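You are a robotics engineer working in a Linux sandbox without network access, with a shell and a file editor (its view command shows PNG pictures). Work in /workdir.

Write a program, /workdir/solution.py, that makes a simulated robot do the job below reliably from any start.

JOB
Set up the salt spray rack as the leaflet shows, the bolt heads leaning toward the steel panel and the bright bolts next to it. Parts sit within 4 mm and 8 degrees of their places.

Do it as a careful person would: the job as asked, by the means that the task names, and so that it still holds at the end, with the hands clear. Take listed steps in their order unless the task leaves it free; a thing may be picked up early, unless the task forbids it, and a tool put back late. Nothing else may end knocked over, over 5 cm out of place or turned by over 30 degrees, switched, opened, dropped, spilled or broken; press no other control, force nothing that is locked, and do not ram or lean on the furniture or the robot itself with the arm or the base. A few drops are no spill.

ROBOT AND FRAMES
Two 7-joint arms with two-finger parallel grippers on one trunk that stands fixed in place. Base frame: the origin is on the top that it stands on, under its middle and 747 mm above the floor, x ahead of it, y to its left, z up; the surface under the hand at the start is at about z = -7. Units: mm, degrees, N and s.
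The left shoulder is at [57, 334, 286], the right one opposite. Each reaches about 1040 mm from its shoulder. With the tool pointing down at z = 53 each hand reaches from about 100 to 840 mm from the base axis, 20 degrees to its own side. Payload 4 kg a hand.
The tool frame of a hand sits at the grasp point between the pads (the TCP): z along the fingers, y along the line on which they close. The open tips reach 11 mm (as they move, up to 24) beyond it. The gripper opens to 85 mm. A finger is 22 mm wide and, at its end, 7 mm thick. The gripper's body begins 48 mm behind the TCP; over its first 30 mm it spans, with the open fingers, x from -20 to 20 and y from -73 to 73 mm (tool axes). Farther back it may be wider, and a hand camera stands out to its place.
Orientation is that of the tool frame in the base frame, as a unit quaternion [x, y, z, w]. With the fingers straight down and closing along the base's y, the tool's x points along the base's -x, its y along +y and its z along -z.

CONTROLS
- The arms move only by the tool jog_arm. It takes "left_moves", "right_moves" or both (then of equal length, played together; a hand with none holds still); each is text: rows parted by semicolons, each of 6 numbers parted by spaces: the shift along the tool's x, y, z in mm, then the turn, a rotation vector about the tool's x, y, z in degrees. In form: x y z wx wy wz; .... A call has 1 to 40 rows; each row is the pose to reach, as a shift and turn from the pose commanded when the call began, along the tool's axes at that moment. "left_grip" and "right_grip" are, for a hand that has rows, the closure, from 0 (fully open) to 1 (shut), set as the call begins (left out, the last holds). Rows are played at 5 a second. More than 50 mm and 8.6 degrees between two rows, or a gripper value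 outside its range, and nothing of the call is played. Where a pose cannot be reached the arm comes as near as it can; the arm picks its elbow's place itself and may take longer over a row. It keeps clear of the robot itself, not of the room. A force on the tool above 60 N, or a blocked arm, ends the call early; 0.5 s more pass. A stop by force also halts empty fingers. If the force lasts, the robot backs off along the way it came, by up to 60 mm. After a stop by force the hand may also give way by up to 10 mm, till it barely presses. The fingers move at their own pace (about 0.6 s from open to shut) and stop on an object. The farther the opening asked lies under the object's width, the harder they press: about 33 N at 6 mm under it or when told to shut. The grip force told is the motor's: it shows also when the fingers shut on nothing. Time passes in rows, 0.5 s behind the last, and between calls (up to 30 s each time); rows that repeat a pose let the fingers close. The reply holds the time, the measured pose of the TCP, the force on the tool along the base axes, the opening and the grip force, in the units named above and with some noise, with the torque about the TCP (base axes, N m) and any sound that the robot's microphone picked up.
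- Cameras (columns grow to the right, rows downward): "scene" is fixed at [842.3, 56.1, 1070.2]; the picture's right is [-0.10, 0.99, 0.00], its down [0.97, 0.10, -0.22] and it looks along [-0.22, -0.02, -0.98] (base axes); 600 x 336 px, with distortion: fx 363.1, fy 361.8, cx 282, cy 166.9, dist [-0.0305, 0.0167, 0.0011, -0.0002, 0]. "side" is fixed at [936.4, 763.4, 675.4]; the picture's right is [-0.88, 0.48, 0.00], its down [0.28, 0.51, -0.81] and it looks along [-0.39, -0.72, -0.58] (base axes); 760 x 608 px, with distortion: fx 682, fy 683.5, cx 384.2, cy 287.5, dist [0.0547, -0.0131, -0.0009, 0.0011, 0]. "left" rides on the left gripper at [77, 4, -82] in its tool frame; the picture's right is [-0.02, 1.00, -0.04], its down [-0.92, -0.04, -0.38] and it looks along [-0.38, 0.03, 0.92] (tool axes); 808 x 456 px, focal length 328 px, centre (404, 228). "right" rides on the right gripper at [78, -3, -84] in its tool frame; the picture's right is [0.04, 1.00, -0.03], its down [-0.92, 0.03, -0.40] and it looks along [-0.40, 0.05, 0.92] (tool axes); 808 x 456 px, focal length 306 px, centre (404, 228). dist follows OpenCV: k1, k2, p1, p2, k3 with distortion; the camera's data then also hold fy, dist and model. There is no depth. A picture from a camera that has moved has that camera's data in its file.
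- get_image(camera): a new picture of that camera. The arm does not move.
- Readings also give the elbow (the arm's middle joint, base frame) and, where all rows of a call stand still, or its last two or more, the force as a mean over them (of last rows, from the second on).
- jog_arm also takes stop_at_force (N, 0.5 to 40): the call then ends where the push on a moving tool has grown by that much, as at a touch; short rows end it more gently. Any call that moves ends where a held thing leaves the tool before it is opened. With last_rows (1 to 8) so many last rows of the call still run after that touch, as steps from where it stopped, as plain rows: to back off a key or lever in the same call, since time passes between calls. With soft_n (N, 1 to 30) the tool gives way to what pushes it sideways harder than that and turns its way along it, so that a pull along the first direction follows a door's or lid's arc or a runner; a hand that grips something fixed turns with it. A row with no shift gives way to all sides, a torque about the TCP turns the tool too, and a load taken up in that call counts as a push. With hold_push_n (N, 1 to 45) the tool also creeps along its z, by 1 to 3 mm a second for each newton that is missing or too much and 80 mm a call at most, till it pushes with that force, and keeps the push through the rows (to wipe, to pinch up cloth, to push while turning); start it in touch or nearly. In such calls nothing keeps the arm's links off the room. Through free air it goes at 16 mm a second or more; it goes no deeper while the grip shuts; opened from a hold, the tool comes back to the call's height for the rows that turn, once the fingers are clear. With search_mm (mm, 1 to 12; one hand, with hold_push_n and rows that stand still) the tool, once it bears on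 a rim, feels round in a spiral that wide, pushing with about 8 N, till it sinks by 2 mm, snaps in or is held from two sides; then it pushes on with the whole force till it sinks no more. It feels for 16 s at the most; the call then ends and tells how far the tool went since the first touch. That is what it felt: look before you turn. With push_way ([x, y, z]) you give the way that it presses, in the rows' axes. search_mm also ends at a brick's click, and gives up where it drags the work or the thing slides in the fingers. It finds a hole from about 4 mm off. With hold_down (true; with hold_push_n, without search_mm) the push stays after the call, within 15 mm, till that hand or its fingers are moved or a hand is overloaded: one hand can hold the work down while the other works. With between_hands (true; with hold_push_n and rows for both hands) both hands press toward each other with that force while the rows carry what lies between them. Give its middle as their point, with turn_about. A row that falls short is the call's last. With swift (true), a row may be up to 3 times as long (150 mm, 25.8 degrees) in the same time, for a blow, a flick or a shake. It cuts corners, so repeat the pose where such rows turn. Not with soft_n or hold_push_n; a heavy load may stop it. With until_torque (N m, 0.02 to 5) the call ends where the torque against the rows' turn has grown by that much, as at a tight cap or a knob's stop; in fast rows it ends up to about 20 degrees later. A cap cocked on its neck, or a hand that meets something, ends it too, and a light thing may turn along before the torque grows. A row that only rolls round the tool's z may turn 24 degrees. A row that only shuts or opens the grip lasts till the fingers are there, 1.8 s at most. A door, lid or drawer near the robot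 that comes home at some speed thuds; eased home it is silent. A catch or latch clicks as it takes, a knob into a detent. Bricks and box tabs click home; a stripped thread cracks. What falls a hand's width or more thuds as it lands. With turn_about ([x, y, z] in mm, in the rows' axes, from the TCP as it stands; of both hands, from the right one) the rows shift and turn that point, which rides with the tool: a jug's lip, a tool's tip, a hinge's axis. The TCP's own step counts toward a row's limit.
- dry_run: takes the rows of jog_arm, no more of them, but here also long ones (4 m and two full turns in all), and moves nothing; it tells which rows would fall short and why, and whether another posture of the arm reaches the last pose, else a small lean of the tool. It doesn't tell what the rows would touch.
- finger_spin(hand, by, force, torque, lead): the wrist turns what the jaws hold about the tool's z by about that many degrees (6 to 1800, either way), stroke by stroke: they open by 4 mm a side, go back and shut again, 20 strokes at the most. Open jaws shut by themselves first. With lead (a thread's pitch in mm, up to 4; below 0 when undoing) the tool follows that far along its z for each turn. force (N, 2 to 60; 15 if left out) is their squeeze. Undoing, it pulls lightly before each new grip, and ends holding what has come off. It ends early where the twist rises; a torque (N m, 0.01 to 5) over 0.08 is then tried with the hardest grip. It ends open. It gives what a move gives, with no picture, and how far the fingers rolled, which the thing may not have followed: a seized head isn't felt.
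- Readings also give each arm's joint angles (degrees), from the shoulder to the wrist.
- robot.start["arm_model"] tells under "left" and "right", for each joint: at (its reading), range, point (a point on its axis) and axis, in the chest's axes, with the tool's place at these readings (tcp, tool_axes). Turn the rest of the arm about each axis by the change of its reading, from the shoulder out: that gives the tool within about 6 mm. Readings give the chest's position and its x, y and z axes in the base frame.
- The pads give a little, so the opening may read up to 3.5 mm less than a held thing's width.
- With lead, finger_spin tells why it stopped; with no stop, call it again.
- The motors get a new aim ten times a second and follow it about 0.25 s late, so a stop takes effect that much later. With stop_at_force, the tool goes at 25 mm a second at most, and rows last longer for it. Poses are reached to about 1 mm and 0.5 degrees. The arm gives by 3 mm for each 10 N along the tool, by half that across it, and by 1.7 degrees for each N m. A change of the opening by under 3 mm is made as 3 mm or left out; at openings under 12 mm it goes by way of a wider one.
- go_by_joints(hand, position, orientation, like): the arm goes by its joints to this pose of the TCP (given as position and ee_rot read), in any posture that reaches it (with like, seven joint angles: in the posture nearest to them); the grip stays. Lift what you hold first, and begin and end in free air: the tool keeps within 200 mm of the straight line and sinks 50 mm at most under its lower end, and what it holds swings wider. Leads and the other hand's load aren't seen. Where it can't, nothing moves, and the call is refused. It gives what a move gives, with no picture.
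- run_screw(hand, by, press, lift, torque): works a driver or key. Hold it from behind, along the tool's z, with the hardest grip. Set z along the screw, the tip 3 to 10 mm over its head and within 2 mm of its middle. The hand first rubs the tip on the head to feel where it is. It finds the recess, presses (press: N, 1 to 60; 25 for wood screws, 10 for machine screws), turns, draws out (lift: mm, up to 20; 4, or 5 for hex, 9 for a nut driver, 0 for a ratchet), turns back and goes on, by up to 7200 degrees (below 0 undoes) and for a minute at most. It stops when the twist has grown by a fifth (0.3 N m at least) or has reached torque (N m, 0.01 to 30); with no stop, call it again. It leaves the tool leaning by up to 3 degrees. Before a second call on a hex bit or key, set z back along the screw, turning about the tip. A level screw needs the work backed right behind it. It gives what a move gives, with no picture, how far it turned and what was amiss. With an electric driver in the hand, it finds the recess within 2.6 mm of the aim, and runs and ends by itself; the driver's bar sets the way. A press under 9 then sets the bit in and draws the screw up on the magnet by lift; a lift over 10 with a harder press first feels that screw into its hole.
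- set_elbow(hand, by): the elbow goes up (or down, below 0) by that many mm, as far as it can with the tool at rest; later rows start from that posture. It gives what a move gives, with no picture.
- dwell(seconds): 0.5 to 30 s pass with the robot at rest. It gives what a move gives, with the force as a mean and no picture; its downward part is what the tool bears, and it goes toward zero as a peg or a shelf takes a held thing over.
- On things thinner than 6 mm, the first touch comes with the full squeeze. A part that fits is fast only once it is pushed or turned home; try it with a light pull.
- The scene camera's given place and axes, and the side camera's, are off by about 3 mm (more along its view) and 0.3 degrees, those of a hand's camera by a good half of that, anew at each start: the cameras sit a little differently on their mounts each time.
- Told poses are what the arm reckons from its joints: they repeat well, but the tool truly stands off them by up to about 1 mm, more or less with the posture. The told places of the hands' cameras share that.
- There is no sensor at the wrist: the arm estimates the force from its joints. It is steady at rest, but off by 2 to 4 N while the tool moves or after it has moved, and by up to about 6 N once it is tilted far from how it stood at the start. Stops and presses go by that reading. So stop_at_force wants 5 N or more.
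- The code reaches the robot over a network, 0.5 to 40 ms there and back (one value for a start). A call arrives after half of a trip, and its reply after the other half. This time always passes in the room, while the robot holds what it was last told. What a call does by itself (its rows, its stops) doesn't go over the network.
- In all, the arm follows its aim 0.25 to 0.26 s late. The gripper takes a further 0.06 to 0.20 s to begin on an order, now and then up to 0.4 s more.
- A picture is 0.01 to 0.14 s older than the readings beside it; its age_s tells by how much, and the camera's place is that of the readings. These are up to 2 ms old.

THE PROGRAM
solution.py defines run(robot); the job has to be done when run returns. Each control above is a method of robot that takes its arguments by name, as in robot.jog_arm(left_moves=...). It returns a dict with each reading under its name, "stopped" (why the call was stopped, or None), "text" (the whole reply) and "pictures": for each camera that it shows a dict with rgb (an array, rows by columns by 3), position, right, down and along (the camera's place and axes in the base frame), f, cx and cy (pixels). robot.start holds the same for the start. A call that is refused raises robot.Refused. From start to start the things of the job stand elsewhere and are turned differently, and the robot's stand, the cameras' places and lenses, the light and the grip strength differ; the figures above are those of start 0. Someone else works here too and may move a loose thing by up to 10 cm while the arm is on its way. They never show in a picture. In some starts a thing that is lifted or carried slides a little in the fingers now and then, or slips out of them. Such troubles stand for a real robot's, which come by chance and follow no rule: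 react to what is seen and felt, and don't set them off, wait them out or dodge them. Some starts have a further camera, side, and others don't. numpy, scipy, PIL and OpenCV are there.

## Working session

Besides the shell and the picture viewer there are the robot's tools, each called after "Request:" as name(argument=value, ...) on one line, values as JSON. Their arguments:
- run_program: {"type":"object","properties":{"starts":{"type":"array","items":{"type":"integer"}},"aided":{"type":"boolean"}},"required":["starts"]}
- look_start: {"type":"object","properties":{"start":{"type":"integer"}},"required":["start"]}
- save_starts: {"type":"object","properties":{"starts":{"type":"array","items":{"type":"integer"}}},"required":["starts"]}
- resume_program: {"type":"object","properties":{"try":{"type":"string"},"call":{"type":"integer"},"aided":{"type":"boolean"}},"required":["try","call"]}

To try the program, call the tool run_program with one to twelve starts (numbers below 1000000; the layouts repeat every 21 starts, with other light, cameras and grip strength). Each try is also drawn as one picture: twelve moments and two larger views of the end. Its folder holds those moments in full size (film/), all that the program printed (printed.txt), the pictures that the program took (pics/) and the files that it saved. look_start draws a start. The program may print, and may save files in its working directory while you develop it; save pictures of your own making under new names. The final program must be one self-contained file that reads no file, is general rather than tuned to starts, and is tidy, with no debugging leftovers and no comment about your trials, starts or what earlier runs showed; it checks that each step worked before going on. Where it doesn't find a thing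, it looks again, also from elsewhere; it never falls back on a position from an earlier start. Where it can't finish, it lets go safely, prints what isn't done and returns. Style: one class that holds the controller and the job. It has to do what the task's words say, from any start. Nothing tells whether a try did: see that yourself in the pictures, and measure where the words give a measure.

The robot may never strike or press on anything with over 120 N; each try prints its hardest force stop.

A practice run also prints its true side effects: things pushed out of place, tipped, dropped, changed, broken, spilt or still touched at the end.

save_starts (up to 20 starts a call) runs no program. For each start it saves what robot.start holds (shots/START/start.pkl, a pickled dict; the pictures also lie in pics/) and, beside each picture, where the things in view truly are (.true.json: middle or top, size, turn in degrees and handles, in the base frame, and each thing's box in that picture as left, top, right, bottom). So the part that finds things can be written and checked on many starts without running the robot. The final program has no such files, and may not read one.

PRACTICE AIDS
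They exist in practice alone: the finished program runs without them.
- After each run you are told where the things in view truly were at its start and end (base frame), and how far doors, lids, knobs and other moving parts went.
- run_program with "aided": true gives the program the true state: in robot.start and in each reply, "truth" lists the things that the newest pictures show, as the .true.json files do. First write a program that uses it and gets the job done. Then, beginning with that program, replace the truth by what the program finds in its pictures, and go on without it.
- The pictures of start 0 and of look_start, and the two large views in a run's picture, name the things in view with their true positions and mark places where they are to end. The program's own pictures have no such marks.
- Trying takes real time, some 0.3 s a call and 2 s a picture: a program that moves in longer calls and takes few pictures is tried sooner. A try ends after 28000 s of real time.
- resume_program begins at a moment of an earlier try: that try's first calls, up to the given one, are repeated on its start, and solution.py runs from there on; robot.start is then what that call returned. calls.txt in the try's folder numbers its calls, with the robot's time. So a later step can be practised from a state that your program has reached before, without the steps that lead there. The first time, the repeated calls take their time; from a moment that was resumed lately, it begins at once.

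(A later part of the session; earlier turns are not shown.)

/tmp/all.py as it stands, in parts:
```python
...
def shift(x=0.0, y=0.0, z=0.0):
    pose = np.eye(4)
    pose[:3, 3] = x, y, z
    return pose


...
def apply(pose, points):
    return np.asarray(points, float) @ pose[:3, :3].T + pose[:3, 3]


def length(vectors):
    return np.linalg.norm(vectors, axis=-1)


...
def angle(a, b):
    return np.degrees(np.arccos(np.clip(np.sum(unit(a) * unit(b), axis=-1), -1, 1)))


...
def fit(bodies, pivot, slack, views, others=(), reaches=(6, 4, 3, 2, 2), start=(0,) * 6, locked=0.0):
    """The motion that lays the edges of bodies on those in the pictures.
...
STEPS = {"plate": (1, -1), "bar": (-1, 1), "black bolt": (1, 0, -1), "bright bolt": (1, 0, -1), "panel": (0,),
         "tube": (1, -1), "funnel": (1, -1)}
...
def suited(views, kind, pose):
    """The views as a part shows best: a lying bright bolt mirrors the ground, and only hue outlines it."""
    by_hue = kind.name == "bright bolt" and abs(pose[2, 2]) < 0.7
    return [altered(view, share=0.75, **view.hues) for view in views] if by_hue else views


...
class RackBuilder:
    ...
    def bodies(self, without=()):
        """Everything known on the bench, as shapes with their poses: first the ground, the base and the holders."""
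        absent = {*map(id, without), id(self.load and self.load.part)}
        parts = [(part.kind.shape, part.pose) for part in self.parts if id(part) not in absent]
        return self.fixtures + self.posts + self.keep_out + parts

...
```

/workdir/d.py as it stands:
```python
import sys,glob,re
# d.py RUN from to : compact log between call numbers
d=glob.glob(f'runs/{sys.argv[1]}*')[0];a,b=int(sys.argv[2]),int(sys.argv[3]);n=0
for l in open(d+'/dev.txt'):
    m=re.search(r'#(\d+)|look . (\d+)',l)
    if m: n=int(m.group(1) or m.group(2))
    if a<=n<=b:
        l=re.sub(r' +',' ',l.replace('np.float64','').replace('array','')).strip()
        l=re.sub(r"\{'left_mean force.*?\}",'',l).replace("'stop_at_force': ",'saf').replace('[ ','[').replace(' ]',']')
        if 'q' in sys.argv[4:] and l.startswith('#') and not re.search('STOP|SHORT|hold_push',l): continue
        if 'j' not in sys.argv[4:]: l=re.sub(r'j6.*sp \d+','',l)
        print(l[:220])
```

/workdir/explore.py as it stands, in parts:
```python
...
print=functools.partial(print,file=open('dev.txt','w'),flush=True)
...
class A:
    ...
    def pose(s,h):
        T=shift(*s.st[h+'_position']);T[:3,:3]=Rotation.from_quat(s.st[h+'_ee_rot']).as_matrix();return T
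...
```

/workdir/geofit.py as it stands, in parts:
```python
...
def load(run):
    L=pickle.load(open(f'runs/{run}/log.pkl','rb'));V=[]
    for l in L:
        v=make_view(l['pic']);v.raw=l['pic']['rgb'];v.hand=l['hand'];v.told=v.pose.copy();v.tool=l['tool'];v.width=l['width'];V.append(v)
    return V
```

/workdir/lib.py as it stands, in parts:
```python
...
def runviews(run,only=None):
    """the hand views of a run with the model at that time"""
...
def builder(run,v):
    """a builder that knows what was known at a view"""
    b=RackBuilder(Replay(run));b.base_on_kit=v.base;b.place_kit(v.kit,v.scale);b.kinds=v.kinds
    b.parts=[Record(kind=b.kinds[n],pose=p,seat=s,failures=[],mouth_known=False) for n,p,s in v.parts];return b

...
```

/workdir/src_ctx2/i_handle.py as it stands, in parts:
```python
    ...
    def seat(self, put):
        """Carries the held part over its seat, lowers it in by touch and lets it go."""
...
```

View /workdir/v/a.png

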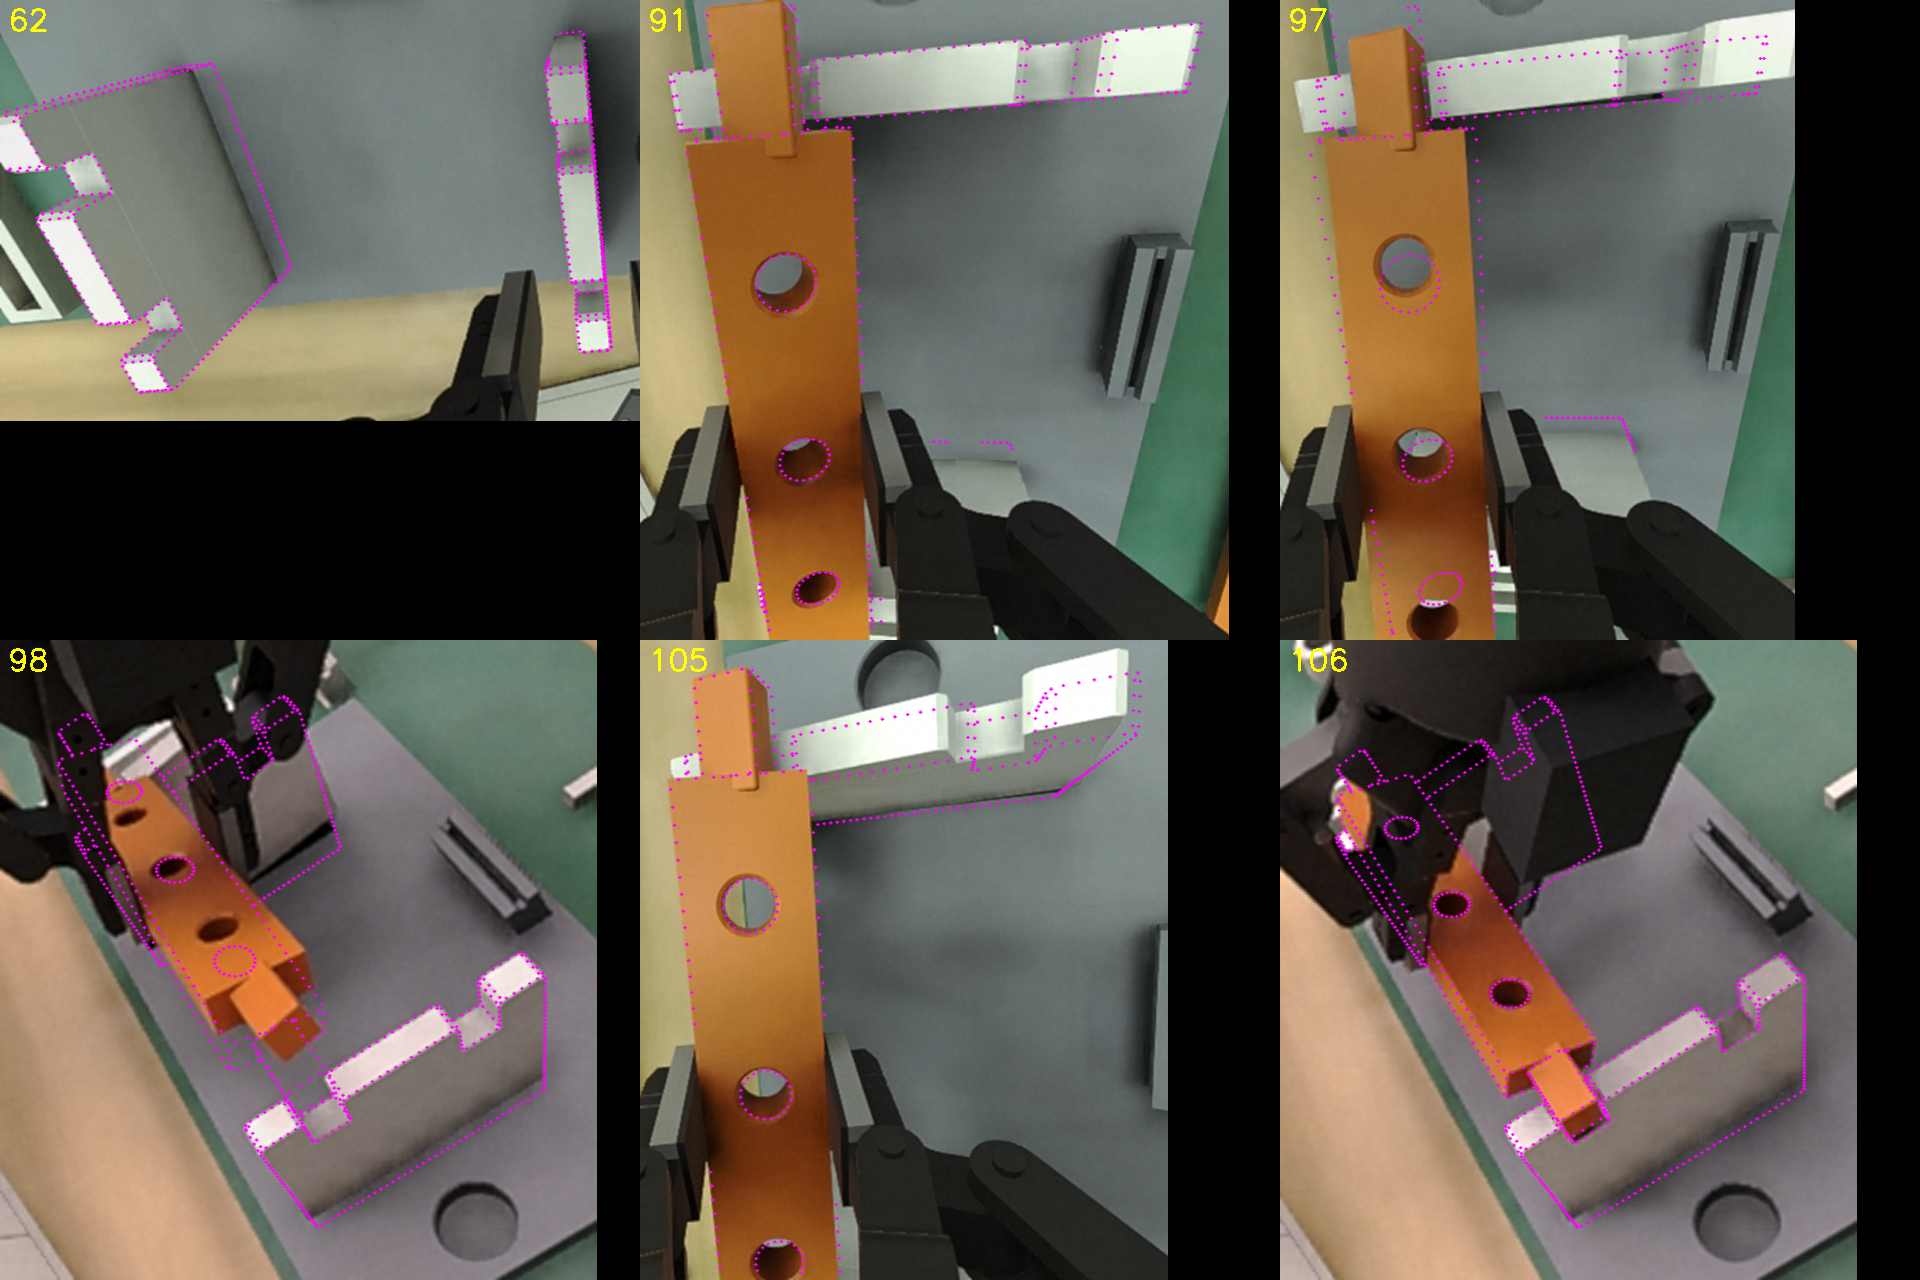

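```bash
cd /workdir && for a in "017_start11 110 120" "020_start42 161 172" "018_start62 153 164" "022_start89 71 81"; do echo "--- $a"; python3 d.py $a | cut -c1-150; done; grep -h "^== bar" runs/02[0-7]*/dev.txt | grep -o "costs.*" | sed 's/array//; s/(\[\([0-9.]*\) *,.*lean/\1 lean/' | awk '{print $2}' | sort -n | uniq -c
```

```text
--- 017_start11 110 120
look r 110 [0.4 -0. -1.3] [198] [332.]
grip [0.24 0.04 0.74 0.17 -0.54 -0.06] 0.706 [196.]
#111 r n3 d [0.2 -6. 16.4] miss [-0.3 -0.6 1.1 0. -0. 0.3] F [-0.2, 1.2, 0.5] w 29.9  {saf12.0}
look r 112 [0.4 -0.1 -1.2] [191] [265.]
grip [0.11 0.02 0.67 0.17 -0.42 -0.05] 0.751 [196.]
#113 r n2 d [0. -0.8 1.8] miss [-0.4 -0.1 0.3 0.2 -0.2 0.2] F [-0.1, 0.8, 0.2] w 29.9 
#114 r n11 d [-0. -6.9 18.8] miss [-0.6 3. -11. 0.1 -0.5 -0.6] F [0.9, 1.6, 1.5] w 30.4  {saf8.0} STOP stopped in row 9 (right hand): the force on the
down 11.309 entry 15.028 short 0.0
#115 r n6 d [-0.2 8.5 -23.5] miss [0.6 0.3 0.5 -0.1 0.7 0.4] F [0.1, 1.3, -0.7] w 30.4 
#116 r n2 d [0.3 2.1 -3.4] miss [0.4 0.2 1.1 0. -0.1 0.3] F [0.6, 0.1, -1.5] w 30.4  {saf12.0}
#117 l n14 d [307.4 -48.4 102.] miss [-0.4 0.5 0.7 -0.1 0. 0.] F [-0.5, 1.7, -1.6] w 85.3  
kit? [0.49 -0.64 0.69 0.01 -0.03 0.1] 0.605 0.56
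look r 118 [0.4 -0.1 -0.9] [193] [328.]
look l 119 [-0.2 0.3 0.3] [465] [551.]
grip [0.42 0.11 0.68 2.68 -5.76 -0.38] 0.772 [179. 175.] SLID
NO WAY after slide
#120 l n14 d [-109.8 11.9 -308.6] miss [0.3 0.1 -0.8 -0.1 -0. 0.1] F [-1.5, 1.2, -1.4] w 85.3  
--- 020_start42 161 172
look l 161 [-0.3 -0.2 0.2] [216] [293.]
grip [0.02 0.03 0.03 0.07 0.12 -0.04] 0.771 [226.]
#162 l n3 d [-0.5 -3.6 17.8] miss [0.1 -0.1 0.2 0.2 0.1 -0.2] F [2.1, 0.3, 0.0] w 31.6  {saf12.0}
look l 163 [-0.3 -0.4 0.5] [190] [260.]
grip [0.01 0.03 0.01 -0.05 0.11 -0.05] 0.792 [226.]
DROPTEST bar 1 2
#164 l n1 d [-0. -0.5 2.2] miss [-0. 0. 0.1 0.2 0.1 -0.2] F [1.9, 0.3, 0.3] w 31.6 
#165 l n2 d [0. -0. -0.] miss [-0. 0. 0.1 0.2 0.1 -0.2] F [1.9, 0.3, 1.1] w 43.5 
#166 l n2 d [-0. 2.6 -14.8] miss [0.4 -0.4 -0. 0.1 0. 0.2] F [1.4, 0.3, -1.2] w 43.5 
#167 l n2 d [0. 0. 0.] miss [0.2 -0.3 0.1 0.1 0. 0.2] F [1.4, 0.3, -1.2] w 21.8  
#168 l n19 d [-0. -5.9 34.4] miss [-0.5 3. -14.5 0.1 0. 0.2] F [1.4, 0.9, 2.6] w 21.8  {saf8.0} STOP stopped in row 13 (left hand): the force on the t
down 14.745 entry 14.909 short 0.0
LOST bar [27. 0. 92.] None 168
#169 l n7 d [-33. 14.7 -140.] miss [0.8 -0.2 -0.1 -0.2 -0.1 -0.2] F [2.4, -0.1, 0.3] w 85.3  
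look l 170 [-0.2 0.1 -0.4] [704] [831.]
#171 l n12 d [-122. 38.9 54.6] miss [0.2 -0.1 0.7 0.2 -0.2 -0.1] F [0.9, 0.7, 0.5] w 85.3  
look l 172 [0.1 -0. 0.1] [464] [652.]
TRUE bar [29. 1. 77.] tilt 0 yaw 88.0
cand bar [28. 0. 77.] tilt 1 0.845 806.0 0 0.797 True
SEATED ('bar', 1) [0.16 0.46 0.21] 1.0 174
missing {}
== black bolt 1 174 ('left', 'costs', ([0. , 0. , 0.72]), 'short', 1, 'lean', [0, 20])
--- 018_start62 153 164
#153 l n3 d [0.1 6.5 17.1] miss [0.2 -0.2 0.8 -0.1 -0.1 -0.1] F [-0.1, -0.2, -2.4] w 31.2  {saf12.0}
look l 154 [0.4 -1.2 0.1] [147] [191.]
base? [-1.17 1.18 0.04 -0. -0. -0.02] 0.792 0.277
look r 155 [0.3 -1.2 -0.] [849] [1060.]
grip [-0.05 -0.04 0.09 -0.11 -0. 0.] 0.818 [202. 244.]
#156 l n2 d [0.1 0.9 1.7] miss [-0.8 -0. -0.1 -0.1 -0.1 -0.1] F [-0.9, 0.1, -1.4] w 31.2 
#157 l n12 d [0.2 7.3 19.4] miss [-0.7 -5.4 -14.7 0.1 -0.1 0.1] F [-0.9, 1.2, -2.3] w 31.6  {saf8.0} STOP stopped in row 7 (left hand): the force on t
down 15.675 entry 15.732 short 0.0
#158 l n6 d [-0.1 -8.9 -23.4] miss [0.7 -0.7 -0.6 -0.3 0.2 -0.1] F [-0.2, 0.4, -3.1] w 31.6 
#159 l n2 d [0.3 0.2 0.3] miss [-0. -0.4 -0.2 -0.1 0.3 0.] F [-0.2, 0.4, -3.1] w 31.6  {saf12.0}
look l 160 [0.8 -1.3 -0.1] [148] [208.]
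base? [-1.2 1.17 0.09 -0. -0. 0.01] 0.808 0.242
look r 161 [0.4 -1.2 -0.1] [801] [1007.]
grip [0.37 -0.02 -0.17 -0.51 -3.44 0.18] 0.793 [204. 251.] SLID
#162 l n3 d [-0.9 6.5 16.8] miss [0.4 -0.1 0. -0.1 -0.2 -0.1] F [-0.3, 0.4, -1.7] w 31.6  {saf12.0}
look l 163 [0.6 -1.2 0.3] [151] [203.]
base? [-1.26 1.12 -0.04 -0. 0. 0.03] 0.836 0.274
look r 164 [0.4 -1.2 -0.1] [847] [1064.]
grip [-0.08 -0.07 0.22 -0.19 -0.11 0.] 0.814 [207. 244.]
--- 022_start89 71 81
look l 71 [-1.2 -0.9 0.3] [178] [243.]
grip [0.15 -0.16 0.56 0.12 -0.29 0.02] 0.797 [227.]
#72 l n3 d [-1.3 -4.2 17.9] miss [-0.4 0.1 -0.1 0.1 -0. -0.2] F [-0.1, 1.1, 3.5] w 32.1  {saf12.0}
kit? [0.35 0.59 -0.3 -0.01 0.02 0.04] 0.663 0.643
look l 73 [-0.6 -0.5 0.2] [161] [238.]
grip [0.05 -0.12 0.47 0.08 -0.25 0.01] 0.824 [228.]
#74 l n2 d [0.6 0.1 1.7] miss [-0.5 -0.1 -0.5 0.1 -0.1 -0.1] F [-0.2, 1.1, 2.5] w 32.1 
#75 l n12 d [0. -3.5 20.] miss [0.2 2.2 -10.3 0. 0.1 -0.1] F [-0.6, 0.8, 1.3] w 32.1  {saf8.0} STOP stopped in row 9 (left hand): the force on the too
down 10.565 entry 15.189 short 0.0
#76 l n6 d [0.1 4.3 -24.6] miss [-0.5 0.1 -0.1 0.1 -0.1 -0.] F [-0.5, 1.2, -0.9] w 32.1 
#77 l n2 d [0.1 0.4 -4.6] miss [-0. -0.3 0.1 0.1 -0.1 0.4] F [-2.2, 0.3, 0.3] w 32.1  {saf12.0}
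#78 r n13 d [257.9 45. 85.7] miss [1. 0.2 -0.5 0. -0.3 0.] F [-1.3, 0.3, -0.5] w 85.3 
look l 79 [-1. -0.5 0.4] [184] [247.]
look r 80 [0.5 -0.1 0.1] [458] [555.]
grip [-0.02 0.05 -0.14 1.06 -6.1 -1.18] 0.74 [222. 173.] SLID
#81 l n2 d [-2.1 -0.4 0.4] miss [-0.6 0.3 -0.7 -0.1 0.1 0.3] F [-0.5, 0.9, 1.1] w 32.1  {saf12.0}
      1 0.
      2 0.05
     34 0.16
      1 0.21
      5 0.4
      2 0.56
      1 0.61
      5 0.64
      4 0.8
      2 0.85
      3 0.96
      2 1.01
      3 1.36
      1 1.51
```

```bash
cd /workdir && cp -r src src_ctx8 && sed -n '/^def apart/,/^def /p; /^def way_out/,/^def /p; /^def suited/,/^def /p' src/*.py | grep -v '^$'; cat > t63.py <<'E'
from lib import *
from multiprocessing import Pool
def one(run):
    try:
        N=[d['number'] for d in pickle.load(open(f'runs/{run}/views.pkl','rb'))][-2:]
        V=runviews(run,N)
    except Exception as e: return []
    b=builder(run,V[-1]);out=[]
    for part in b.parts:
        if not part.seat: continue
        kind,others=part.kind,b.bodies(without=[part]);middle=apply(part.pose,kind.middle)
        near=[v for v in suited(V,kind,part.pose) if length(v.pose[:3,3]-middle)<400]
        if not near: continue
        f=fit([(kind.shape,part.pose)],shift(*middle),(2,2,1,2,2,6),near,others,(4,3,2))
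        g=fit([(kind.shape,part.pose)],shift(*middle),(2,2,2,2,2,6),near,others,(7,5,3,2,2))
        out.append((run,kind.name,part.seat[1],f.counts.sum(),f.match,g.match,length(apply(g.pose,kind.top)-apply(part.pose,kind.top)),angle(g.pose[:3,2],part.pose[:3,2])))
    return out
runs=[os.path.basename(d) for d in sorted(glob.glob('runs/0*')) if int(d[5:8])>=16 and os.path.exists(d+'/views.pkl')]
with Pool(2) as P: R=sum(P.map(one,runs),[])
for n in STEPS:
    L=[r for r in R if r[1]==n and r[3]>40];A=np.array([r[3:] for r in L])
    print(n,len(L),'match min',A[:,1].min().round(2),A[:,2].min().round(2),'top',np.percentile(A[:,3],[50,90,100]),'tilt',np.percentile(A[:,4],[50,90,100]))
    for r in L:
        if r[6]>3 or r[5]<.35: print('   ',r[0],r[2],np.array(r[3:]))
E
python3 t63.py 2>&1 | grep -v WARN
```

```text
def suited(views, kind, pose):
    """The views as a part shows best: a lying bright bolt mirrors the ground, and only hue outlines it."""
    by_hue = kind.name == "bright bolt" and abs(pose[2, 2]) < 0.7
    return [altered(view, share=0.75, **view.hues) for view in views] if by_hue else views
def has_colour(view, rgb, colour):
def apart(kind, a, b):
    """How far, at most, a point of a part lies from itself in another pose."""
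    return length(apply(a, kind.shape.corners) - apply(b, kind.shape.corners)).max()
def fit_held(kind, pose, pads, views, others):
def way_out(pose):
    """A standing part leaves its place along its own axis, a lying one straight up."""
    return pose[:3, 2] if pose[2, 2] > 0.9 else Z
# ---------------------------------------------------------------- the robot at work
TOUCH = 8.0
SLIDE = 1.8
SHOVE = 30.0
FREE_AIR = 320.0
MAX_SETBACKS, MAX_KNOCKS = 12, 3
class RackBuilder:
    """Drives the arms, keeps a model of the bench up to date and puts the rack together."""
    def __init__(self, robot):
        self.robot = robot
        self.state = dict(robot.start)
        self.aim = {hand: self.reading(hand) for hand in HANDS}
        self.aim_checks = {hand: 1 for hand in HANDS}
        self.true_to_told = {hand: np.eye(4) for hand in HANDS}
        self.fixed_cameras = [name for name in robot.start["pictures"] if name not in HANDS]
        self.brackets, self.mounts, self.greys = {}, {}, {}
        self.kit, self.base_on_kit, self.scale = np.eye(4), np.eye(4), USUAL_SCALE
        self.fixtures, self.keep_out = [], []
        self.posts = [(robot_posts(), np.eye(4))]
        self.kinds, self.parts = {}, []
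        self.load, self.errand = None, []
        self.last_seen = []
        self.setbacks, self.knocks = Counter(), 0
    # ------------------------------------------------------------ moving
    def reading(self, hand):
        pose = shift(*self.state[hand + "_position"])
        pose[:3, :3] = Rotation.from_quat(self.state[hand + "_ee_rot"]).as_matrix()
        return pose
    def opening(self, hand):
        return float(np.clip(self.state[hand + "_grip_width"], 0, FULL_WIDTH))
    def roll(self, hand):
        return self.state[hand + "_joint angles"][6]
    def tool(self, hand):
        return inverse(self.true_to_told[hand]) @ self.aim[hand]
    def jog(self, hand, goals, **options):
        """One call that moves a hand through poses as the arm tells them; true if it got there."""
        rows = [to_step(inverse(self.aim[hand]) @ goal) for goal in goals]
        options[hand + "_moves"] = "; ".join(" ".join(f"{value:.3f}" for value in row) for row in rows)
        try:
            self.state.update(self.robot.jog_arm(**options))
        except self.robot.Refused:
            return False
        miss = to_step(inverse(goals[-1]) @ self.reading(hand))
        arrived = not self.state["stopped"] and length(miss[:3]) < 5 and length(miss[3:]) < 2.5
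        # Rows count from the commanded pose, which the readings give only on average and in free air.
        known = arrived and "hold_push_n" not in options
        self.aim_checks[hand] = min(self.aim_checks[hand] + 1, 6) if known else 1
        share = 0 if known and "stop_at_force" in options else 1 / self.aim_checks[hand]
        self.aim[hand] = goals[-1] @ to_pose(share * miss)
        logmove(self, hand, rows, miss, options)  #dev
        return arrived
    def play(self, hand, path, width=None, **options):
        if width is not None:
            options[hand + "_grip"] = float(np.clip(1 - width / FULL_WIDTH, 0, 1))
        path = lines_through(self.aim[hand], [self.true_to_told[hand] @ pose for pose in path], ROW_SHIFT + 4)
        return all(self.jog(hand, path[first:first + 20], **options) for first in range(0, len(path), 20))
    def move(self, hand, goal, pace=ROW_SHIFT, **options):
        return self.play(hand, line(self.tool(hand), goal, pace) + [goal], **options)
    def set_opening(self, hand, width):
        self.play(hand, [self.tool(hand)] * 3, width)
    def holds(self, hand):
        return self.load is not None and self.load.hand == hand
    def hand_body(self, hand):
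        return gripper(round(self.opening(hand))), self.tool(hand)
    def bodies(self, without=()):
        """Everything known on the bench, as shapes with their poses: first the ground, the base and the holders."""
        absent = {*map(id, without), id(self.load and self.load.part)}
        parts = [(part.kind.shape, part.pose) for part in self.parts if id(part) not in absent]
        return self.fixtures + self.posts + self.keep_out + parts
    def route(self, hand, goal, width):
        """Up, across at the lowest height that clears everything, and down."""
        start, bodies = self.tool(hand), self.bodies()
        known = self.parts and not any(map(self.missing, STEPS)) and min(map(self.floor_under, (start, goal))) >= 0
        if length((goal - start)[:2, 3]) > 80 and (self.knocks or not known):
            bodies.append(blanket(100 + 80 * self.knocks))
        routes = []
        for height in np.arange(min(start[2, 3], goal[2, 3], 400), 460, 15):
            ends = [shift(z=max(height - pose[2, 3], 0)) @ pose for pose in (start, goal)]
            across = [eased(hand, pose) for pose in ends[:1] + sweep(hand, *ends, self.roll(hand))]
            fine = lines_through(across[0], across, 25)
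            gap = room(hand, fine, max(width or 0, self.opening(hand)), bodies, 20)
            if self.holds(hand):
                carried = np.vstack([apply(tool @ self.load.grip, self.load.part.kind.shape.skin) for tool in fine])
                gap = min(gap, distances(carried, bodies, 20).min())
            routes.append((gap, ends, across))
            if gap >= 20:
                break
        _, ends, across = max(routes, key=lambda route: route[0])
        return [eased(hand, pose) for pose in line(start, ends[0], 25) + across[1:] + line(ends[1], goal, 25)] + [goal]
    def travel(self, hand, goal, width=None):
        """Takes a hand to a pose, once the other is out of the way unless that one holds a part."""
        if not self.holds(OTHER[hand]):
            self.park(OTHER[hand])
        return self.reach(hand, goal, width)
    def reach(self, hand, goal, width=None):
        """Follows a route; an arm that falls short tries again from a better posture."""
        for attempt in range(3):
            if attempt or not self.load:
                self.raise_elbow(hand)
                if attempt == 2 or self.faces_away(hand):
                    self.unwind(hand)
            if self.play(hand, self.route(hand, goal, width), width):
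                return True
            if self.state["stopped"]:
                self.knocks += not self.holds(hand) or self.still_holding()
            if self.state["stopped"] or "other arm" in self.state["text"]:
                return False
        return False
    def repose(self, control, hand, **arguments):
        try:
            self.state.update(control(hand=hand, **arguments))
        except self.robot.Refused:
            return
        log('   REPOSE', hand, arguments.get('by'), to_step(inverse(self.aim[hand]) @ self.reading(hand)), self.state[hand + "_joint angles"], posture(hand, self.reading(hand)).elbow[2] - self.state[hand + "_elbow"][2])  #dev
        self.aim[hand], self.aim_checks[hand] = self.reading(hand), 1
    def raise_elbow(self, hand):
        """The plans count on the elbow being on top, but it sinks as the wrist rolls."""
        sag = posture(hand, self.reading(hand)).elbow[2] - self.state[hand + "_elbow"][2]
        if sag > 15:
            self.repose(self.robot.set_elbow, hand, by=float(sag))
    def faces_away(self, hand):
        """Whether the shoulder is turned away from the wrist; the arm then soon meets the end of its first joint."""
        x, y, _ = posture(hand, self.reading(hand)).wrist - shoulder(hand)
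        return angle(turn(z=-SIDE[hand] * self.state[hand + "_joint angles"][0])[:2, 0], np.array([x, y])) > 100
    def unwind(self, hand):
        """Frees an arm that is caught at its joints' ends by going, high up, to its parking posture."""
        goal = shift(z=90) @ parking(hand)
        self.move(hand, eased(hand, shift(z=(goal - self.tool(hand))[2, 3]) @ self.tool(hand)), stop_at_force=20)
        if self.tool(hand)[2, 3] < FREE_AIR and not self.state["stopped"]:
            self.play(hand, self.route(hand, goal, None))
        if self.tool(hand)[2, 3] >= FREE_AIR:
            self.repose(self.robot.go_by_joints, hand, position=goal[:3, 3].tolist(),
                        orientation=Rotation.from_matrix(goal[:3, :3]).as_quat().tolist(), like=PARKED_JOINTS)
    def park(self, hand):
        if length((self.tool(hand) - parking(hand))[:3, 3]) > 30:
            self.reach(hand, parking(hand))
    # ------------------------------------------------------------ seeing
    def take_view(self, camera, picture=None):
        view = make_view(picture or self.robot.get_image(camera=camera)["pictures"][camera])
        if camera not in self.brackets:
            self.brackets[camera] = inverse(self.reading(camera)) @ view.pose if camera in HANDS else np.eye(4)
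            self.mounts[camera], self.greys[camera] = self.brackets[camera], tint(np.full(3, 140.0))
        view.camera, view.grey, view.told = camera, self.greys[camera], view.pose @ inverse(self.brackets[camera])
        view.carrier, view.pose = view.told, view.told @ self.mounts[camera]
        hands = [self.hand_body(hand) for hand in HANDS if hand != camera and not self.holds(hand)]
        if camera in HANDS:
            hands.append((gripper(round(self.opening(camera))).fingers, view.carrier))
        view.clear[silhouette(view, hands, 3)] = 0
        view.number = self.robot.count  #dev
        return view
    def look(self, hand):
        """A picture from a hand, with the arm's small error taken out by the kit's own edges."""
        def arm_error():
            return fit(self.fixtures, view.told, [1.2] * 3 + [0.05] * 3, [view], others, (7, 5, 3, 2, 2))
        view = self.take_view(hand)
        others = self.bodies()[len(self.fixtures):] + [self.hand_body(OTHER[hand])]
        if self.load:
            others.append((self.load.part.kind.shape, self.tool(self.load.hand) @ self.load.grip))
        if self.parts:
            self.follow_base(view, others)
        found = arm_error()
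        doubtful = found.counts.sum() > 150 and (found.match < 0.68 or length(found.step[:3]) > SLIDE)
        if self.parts and doubtful and self.follow_kit(view, others, found.match - 0.02):
            found = arm_error()
        self.true_to_told[hand] = found.motion
        view.carrier = inverse(found.motion) @ view.told
        view.pose = view.carrier @ self.mounts[hand]
        logview(self, view, found)  #dev
        return view
    def go_to_see(self, target, earlier=(), hands=HANDS, distance=300, side=Z):
        """Points a hand's camera at a place, from about a side but not as in earlier views; gives that hand."""
        options, bodies = [], self.bodies()
        holder = [body for hand in HANDS if self.holds(hand)
                  for body in (self.hand_body(hand), arm_body(hand, self.tool(hand)))]
        for tilt, bearing, back in product((8, 20, 32, 45, 58), range(0, 360, 30), (0, 60)):
            ray = (turn(z=bearing) @ turn(y=tilt))[:3, 2]
            eye = target + (distance + back) * ray
            novelty = min([angle(ray, view.pose[:3, 3] - target) for view in earlier], default=90)
            poor = max(38 - novelty, 0) / 10 + (angle(ray, side) / 45) ** 2 + back / 80
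            poor += 3 * hidden([target + 60 * ray], eye, bodies + holder, 5)[0]
            for hand, yaw in product(hands, range(0, 360, 30)):
                tool = turn(z=yaw) @ FINGERS_DOWN
                tool = turn(*swing(tool[:3, :3] @ GAZE, -ray)) @ tool
                tool = placed(tool, eye - tool[:3, :3] @ self.mounts[hand][:3, 3])
                way = to_step(inverse(self.tool(hand)) @ tool)
                options.append((poor + strain(hand, tool) + length(way[:3]) / 1000 + length(way[3:]) / 300, hand, tool))
        for cost, hand, tool in sorted(options, key=lambda option: option[0]):
            if cost < np.inf and clears(hand, [tool], bodies, 25) and clears(hand, [tool], holder, 60):
                if clears(hand, sweep(hand, self.tool(hand), tool, self.roll(hand))[::2], holder, 25):
                    return hand if self.travel(hand, tool, FULL_WIDTH) else None
        return None
    def views_of(self, target, count=2, hands=HANDS, **manner):
        views = []
        for _ in range(count):
            hand = self.go_to_see(target, views, hands, **manner) or self.go_to_see(target, views, **manner)
            views += [self.look(hand)] if hand else []
        return views
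    # ------------------------------------------------------------ finding the kit
    def on_base(self, pose):
        """A pose on the rack's base at its nominal size, in the robot's frame."""
        return self.kit @ self.base_on_kit @ placed(pose, pose[:3, 3] * self.scale)
    def spot(self, x, y, z=20.0):
        return apply(self.kit, np.multiply((x, y, z), self.scale))
    def floor_under(self, pose):
        return floor_level(*(inverse(self.kit) @ pose)[:2, 3] / self.scale)
    def place_kit(self, kit, scale):
        self.kit, self.scale = kit, scale
        self.fixtures = [(finish(ground_shape(), scale), kit), (finish(base_shape(), scale), kit @ self.base_on_kit),
                         (finish(holders_shape(), scale), kit)]
    def carry_along(self, motion, floor):
        """Moves the parts, and the places that a hand is bound for, that are over a floor which has slid."""
        for rider in self.parts + self.errand:
            if self.floor_under(rider.pose) >= floor:
                rider.pose = motion @ rider.pose
    def follow_base(self, view, others):
        """Checks whether the base has slid on the mat."""
        ground, base, holders = self.fixtures
        mat = fit([ground, holders], view.told, [3] * 3 + [0.1] * 3, [view], others + [base], (7, 5, 3, 2, 2))
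        view, others = altered(view, pose=inverse(mat.motion) @ view.pose), others + [holders]
        unmoved = fit([base], base[1], [0.01] * 6, [view], others, [2])
        if min(mat.counts[0], unmoved.counts[0]) > 100 and unmoved.match < 0.6 < mat.match:
            found = fit_slide([base], view, others)
            log('   base?', found.step, found.match, unmoved.match)  #dev
            if found.match > max(unmoved.match + 0.2, 0.6) and length(found.step * (1, 1, 0, 0, 0, 2)) > SLIDE:
                self.carry_along(found.motion, BASE_LEVEL)
                self.base_on_kit = inverse(self.kit) @ found.motion @ base[1]
                self.place_kit(self.kit, self.scale)
                log('  BASE MOVED', to_step(self.base_on_kit))  #dev
    def follow_kit(self, view, others, to_beat):
        """Checks whether the mat has slid on the table; true if so."""
< truncated lines 243-604 >
... 0, 1, 0)) @ inverse(grasp.tool)
        self.load = Record(hand=hand, part=part, grip=grip, width=self.opening(hand), eyes=[hand], unseen=0)
        log('   gripped', grasp.width, self.opening(hand))  #dev
        if abs(self.load.width - grasp.width) > 5:
            self.release(way)
            self.lose(part)
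            return False
        free = self.unwedged(part) @ inverse(part.pose) @ self.tool(hand)
        out = way_out(free @ grip)
        self.play(hand, [shift(*rise * out) @ free for rise in (0, 0.5, 2, 5, 9, 14, 20, 28, 28)])
        if self.still_holding():
            self.draw_from_under_bars()
        return self.still_holding()
    def draw_from_under_bars(self):
        """Moves the held part sideways till no seated bar is over it."""
        hand, points = self.load.hand, apply(self.held_pose(), self.load.part.kind.shape.skin)
        column = np.vstack([points + rise * Z for rise in range(0, 60, 8)])
        bars = [(part.kind.shape, part.pose) for (name, _), part in self.seated().items() if name == "bar"]
        if distances(column, bars, 3).min() < 3:
            way = self.kit[:3, 0] * np.sign((self.tool(hand) - bars[0][1])[:3, 3] @ self.kit[:3, 0])
            far = max(range(0, 220, 10), key=lambda far: distances(column + far * way, bars, 6).min())
            self.move(hand, eased(hand, shift(*far * way) @ self.tool(hand), 1), 8, stop_at_force=TOUCH)
    def release(self, way):
        self.set_opening(way.hand, way.grasp.width + way.play)
        self.load, tool = None, self.tool(way.hand)
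        self.play(way.hand, [eased(way.hand, tool @ shift(z=-back), 1) for back in (8, 18, 30, 45, 60, 60)])
    def held_pose(self):
        return inverse(self.true_to_told[self.load.hand]) @ self.reading(self.load.hand) @ self.load.grip
    def still_holding(self):
        """Whether the fingers still feel the part; one that has slipped out counts as lost."""
        load = self.load
        if load and self.opening(load.hand) < max(load.width - 6.5, 0.8):
            load.part.pose = self.held_pose()
            self.lose(load.part)
            self.load = None
        return self.load is not None
    def check_grip(self):
        """Measures how the part sits in the fingers and gives how far it has slid.
        If it isn't seen, that is infinity at first; after that the last known grip and touch have to do.
        """
        load, kind = self.load, self.load.part.kind
        views = [self.look(hand) for hand in load.eyes]
        tool, pads = views[0].carrier, shift(z=fingertip(load.width) - 8)
        views = [without_background(view, self.bodies(), (kind.shape, tool @ load.grip)) for view in views]
        others = self.bodies() + [(gripper(round(load.width)).fingers, tool)]
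        found = fit_held(kind, tool @ load.grip, tool @ pads, views, others)
        log('   grip', found.step, found.match, found.counts, 'SLID' * bool(found.slid > SLIDE))  #dev
        if found.match < FAIR_MATCH:
            load.unseen += 1
            return np.inf if load.unseen < 3 else 0
        # A small difference is more likely the picture's error than the fingers'.
        trust = 1 if found.slid > SLIDE else 0.3 * len(views)
        load.grip = pads @ to_pose(trust * found.step) @ inverse(pads) @ load.grip
        return found.slid
    def call_watcher(self):
        """Brings the free hand's camera to see the held part from another side; true if it has just come."""
        load, watcher = self.load, OTHER[self.load.hand]
        if watcher in load.eyes:
            return False
        side = self.kit[:3, 0] + 0.6 * Z if load.part.kind.name == "panel" else Z + SIDE[watcher] * Y
        if self.go_to_see(self.held_pose()[:3, 3], hands=[watcher], side=side):
            load.eyes.append(watcher)
        else:
            self.park(watcher)
        return watcher in load.eyes
    def as_held(self, way):
        """A way with the grasp as the part now sits in the fingers."""
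        return altered(way, grasp=altered(way.grasp, tool=inverse(self.load.grip)))
    def adapt(self, way):
        """Fits a way to a part that has slid in the fingers; false if the hand would no longer have room."""
        kind, grasp = self.load.part.kind, self.as_held(way).grasp
        for twins in (UPRIGHT, kind.twins):
            better = self.best_way(way.hand, grasp, [way.pose @ twin for twin in twins], self.bodies(), kind.drop)
            if better:
                vars(way).update(vars(better))
                return True
        log('   NO WAY after slide')  #dev
        return False
    def over(self, way, height):
        return eased(way.hand, shift(*height * way_out(way.pose)) @ way.pose @ inverse(self.load.grip), 1.05)
    def line_up(self, way, entry, watched):
        """Brings the held part just over a place and makes sure how it sits in the fingers."""
        gap = 25
        for count in range(7):
            step = to_step(inverse(self.tool(way.hand)) @ self.over(way, entry + gap))
            if length(step[:3]) > 35 or length(step[3:]) > 12:
                gap, self.load.eyes = 25, [way.hand]
                there = self.travel(way.hand, self.over(way, entry + gap))
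            else:
                there = self.move(way.hand, self.over(way, entry + gap), 15, stop_at_force=TOUCH + 4)
            if not (self.still_holding() and there):
                return False
            slid = 0 if watched else self.check_grip()
            if (watched or slid > SLIDE) and (self.call_watcher() or watched):
                slid += self.check_grip()
            if slid > SLIDE and not self.adapt(way):
                return False
            if slid <= max(SLIDE, count) and gap < 25:
                return True
            gap = 25 if slid > 8 else 7
        return False
    def lower(self, way, entry):
        """Carries the held part over a place and lowers it in by sight and touch; true once it is there."""
        hand, kind = way.hand, self.load.part.kind
        def height():
            return (self.held_pose() - way.pose)[:3, 3] @ way_out(way.pose)
        def is_down():
            return height() < max(way.short + 2.5, min(kind.drop, entry / 2))
        for attempt in range(4):
            if not (self.still_holding() and self.line_up(way, entry, attempt or kind.name == "panel")):
                return False
            pace = max((entry + 5 - way.short) / 18, 2)
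            for aside in (shift(*tap * way.pose[:3, 1]) for tap in kind.taps):
                self.move(hand, aside @ self.over(way, entry + 5))
                self.move(hand, aside @ self.over(way, way.short), pace, stop_at_force=TOUCH)
                log('   down', height(), 'entry', entry, 'short', way.short, 'TAP' * bool(length(aside[:3, 3])))  #dev
                if not self.still_holding() or is_down():
                    break
            if self.still_holding() and attempt and not is_down() and height() < entry + 3:
                push = (-way_out(way.pose) @ self.tool(hand)[:3, :3]).tolist()
                self.play(hand, [self.tool(hand)] * 2, hold_push_n=10, search_mm=2 + attempt, push_way=push)
                log('   SEARCHED', height())  #dev
            if self.still_holding() and is_down():
                self.check_grip()
                off = apart(kind, self.held_pose(), shift(*height() * way_out(way.pose)) @ way.pose)
                log('   placed', height(), off)  #dev
                if is_down() and off < max(8, entry / 2):
                    return True
            if self.still_holding():
                self.move(hand, shift(*max(entry + 10 - height(), 25) * way_out(way.pose)) @ self.tool(hand), 6)
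        return False
    def set_down_anywhere(self, take):
        """Puts the held part on a spare place, or at worst back where it came from; gives the way taken."""
        part, out = self.load.part, way_out(take.pose)
        plan = self.plan_stopover(part, [self.as_held(take)])
        if plan:
            self.errand.append(plan.put)
            if self.lower(plan.put, 20):
                return plan.put
        if self.still_holding():
            self.travel(take.hand, shift(*60 * out) @ take.pose @ take.grasp.tool)
        if self.still_holding():
            height = apply(self.held_pose(), part.kind.shape.corners)[:, 2].min() - self.kit[2, 3]
            self.move(take.hand, shift(*-height * out) @ self.tool(take.hand), 5, stop_at_force=TOUCH)
        return take
    def transfer(self, part, plan):
        """Moves a part as planned and looks where it has come to rest."""
        part.failures.append((plan.take.hand, plan.take.grasp))
        self.errand, way = [plan.take, plan.put], plan.put
        if not self.pick(part, plan.take):
            return
        entry = part.kind.entry if self.seat_at(part.kind, way.pose) else 20
        if not self.lower(way, entry) and self.still_holding():
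            way = self.set_down_anywhere(plan.take)
        if self.still_holding():
            there = length((self.held_pose() - way.pose)[:3, 3]) < max(part.kind.drop, way.short) + 6
            part.pose, eyes = way.pose if there else self.held_pose(), self.load.eyes
            self.release(way)
            seen = self.follow(part, [self.look(hand) for hand in eyes])
            if not seen or (self.seat_at(part.kind, way.pose) and not self.claim_seat(part)):
                self.lose(part)
    # ------------------------------------------------------------ the job
    def seated(self):
        return {part.seat: part for part in self.parts if part.seat}
    def undone(self):
        return [(name, place) for name in STEPS for place in STEPS[name] if (name, place) not in self.seated()]
    def open_seats(self):
        """The empty seats of the leaflet's first unfinished step."""
        undone = self.undone()
        return [seat for seat in undone if seat[0] == undone[0][0]]
    def seat_pose(self, name, place):
        """Where a part belongs; place counts along the kit's y, for bars along its x."""
        if name.endswith("bolt"):
            bar = self.seated()["bar", 1 if name == "bright bolt" else -1]
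            return bar.pose @ turn(y=SLOPE) @ shift(0, 48 * place * self.scale, -38 * self.scale) @ turn(z=90)
        if name == "funnel":
            tube = self.seated()["tube", place]
            return placed(self.kit, apply(tube.pose, 84.2 * self.scale * Z))
        return self.on_base({"plate": shift(0, 85 * place, 4), "bar": shift(30 * place, 0, 82.8),
                             "panel": PANEL_CLIP @ shift(z=8.5), "tube": shift(0, 127 * place, 4)}[name])
    def seat_at(self, kind, pose):
        """The open seat that a part at a pose fills, if any."""
        for seat, twin in product(self.open_seats(), kind.twins):
            if seat[0] == kind.name:
                error = inverse(self.seat_pose(*seat)) @ pose @ twin
                if (length(apply(error, kind.top) - kind.top) < 4 and angle(error[:3, 2], Z) < 7.5
                        and angle(error[:3, 0], X) < 32):
                    return seat
        return None
    def claim_seat(self, part):
        """Notes that a part is seated, if it is; the seat then leaves it only a little play."""
        seat = self.seat_at(part.kind, part.pose)
        if seat:
            exact = self.seat_pose(*seat)
            log('  SEATED', seat, apply(inverse(exact) @ part.pose, part.kind.top) - part.kind.top, round(angle(exact[:3, 2], part.pose[:3, 2]), 1), self.robot.count)  #dev
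            part.seat, part.pose = seat, exact @ shift(*0.7 * np.clip((inverse(exact) @ part.pose)[:2, 3], -1, 1))
        return seat
    def advance(self):
        """Does the next thing toward the first empty seat."""
        name, place = self.open_seats()[0]
        loose = [part for part in self.parts if part.kind.name == name and not part.seat]
        for part in loose:
            if name == "tube" and not part.mouth_known and abs(part.pose[2, 2]) < 0.7:
                return self.find_mouth(part)
        part, plan = self.choose(loose, self.seat_pose(name, place)) if loose else (None, None)
        log('==', name, place, self.robot.count, plan and (plan.take.hand, 'costs', np.round([plan.take.grasp.cost, plan.take.cost, plan.put.cost], 2), 'short', round(plan.put.short), 'lean', [round(angle((w.pose @ w.grasp.tool)[:3, 2], -Z)) for w in (plan.take, plan.put)]))  #dev
        if plan:
            self.transfer(part, plan)
        elif self.missing(name):
            self.search_bench(name)
            self.setbacks[name, place] += 5 * self.missing(name)
        elif not self.shove(loose[0]):
            self.setbacks[name, place] += 2
    def inspect(self):
        """Looks over the finished rack from the panel's side and from behind."""
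        sides = [sign * self.kit[:3, 0] + 2 * Z for sign in (1, -1)]
        self.review([view for side in sides for view in self.views_of(self.spot(20, 0, 90), 1, side=side)])
        self.search(self.last_seen)
    def work(self):
        """Fills the seats in the leaflet's order till all are filled or one keeps failing."""
        while self.undone() and self.setbacks[self.undone()[0]] < MAX_SETBACKS and self.knocks < MAX_KNOCKS:
            checkpoint(self)  #dev
            self.setbacks[self.undone()[0]] += 1
            self.advance()
            if self.last_seen:
                self.search(self.last_seen * 2)
            if not self.undone():
                self.inspect()
    def survey(self):
        """Finds the kit and what lies on the bench; true if the kit is there."""
        views = self.find_kit()
        if views:
            self.kinds, keep_out, self.keep_out = part_kinds(self.scale), self.keep_out, []
            self.find_parts(views)
            if self.missing("leaflet"):
                self.keep_out = keep_out
        return bool(views)
    def build(self):
        if self.survey():
            if any(map(self.missing, STEPS)):
                self.search_bench()
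            self.work()
        for hand in HANDS:
            self.park(hand)
        if self.undone():
            print("Not in the rack:", ", ".join(name for name, _ in self.undone()))
def run(robot):
plate 81 match min 0.34 0.32 top [0.67 1.28 3.57] tilt [0.57 1.15 3.83]
    020_start43 -1 [126.     0.34   0.32   1.19   1.7 ]
    027_start87 -1 [115.     0.57   0.76   3.57   3.83]
bar 75 match min 0.26 0.26 top [0.65 1.19 2.01] tilt [0.71 1.61 2.38]
    020_start43 -1 [73.    0.26  0.26  0.2   0.9 ]
black bolt 99 match min 0.53 0.54 top [0.91 1.57 2.49] tilt [0.57 0.98 1.4 ]
bright bolt 104 match min 0.16 0.16 top [1.06 1.61 2.32] tilt [1.13 1.9  2.9 ]
    020_start43 0 [87.    0.33  0.29  0.59  1.86]
    020_start43 -1 [53.    0.16  0.16  0.45  1.08]
panel 32 match min 0.63 0.64 top [1.69 2.8  3.11] tilt [1.63 2.14 2.73]
    016_start46 0 [97.    0.73  0.71  3.11  0.66]
tube 63 match min 0.39 0.45 top [0.64 1.71 2.54] tilt [0.42 1.46 3.36]
funnel 61 match min 0.73 0.71 top [0.54 1.17 2.66] tilt [0.26 0.42 0.71]
```

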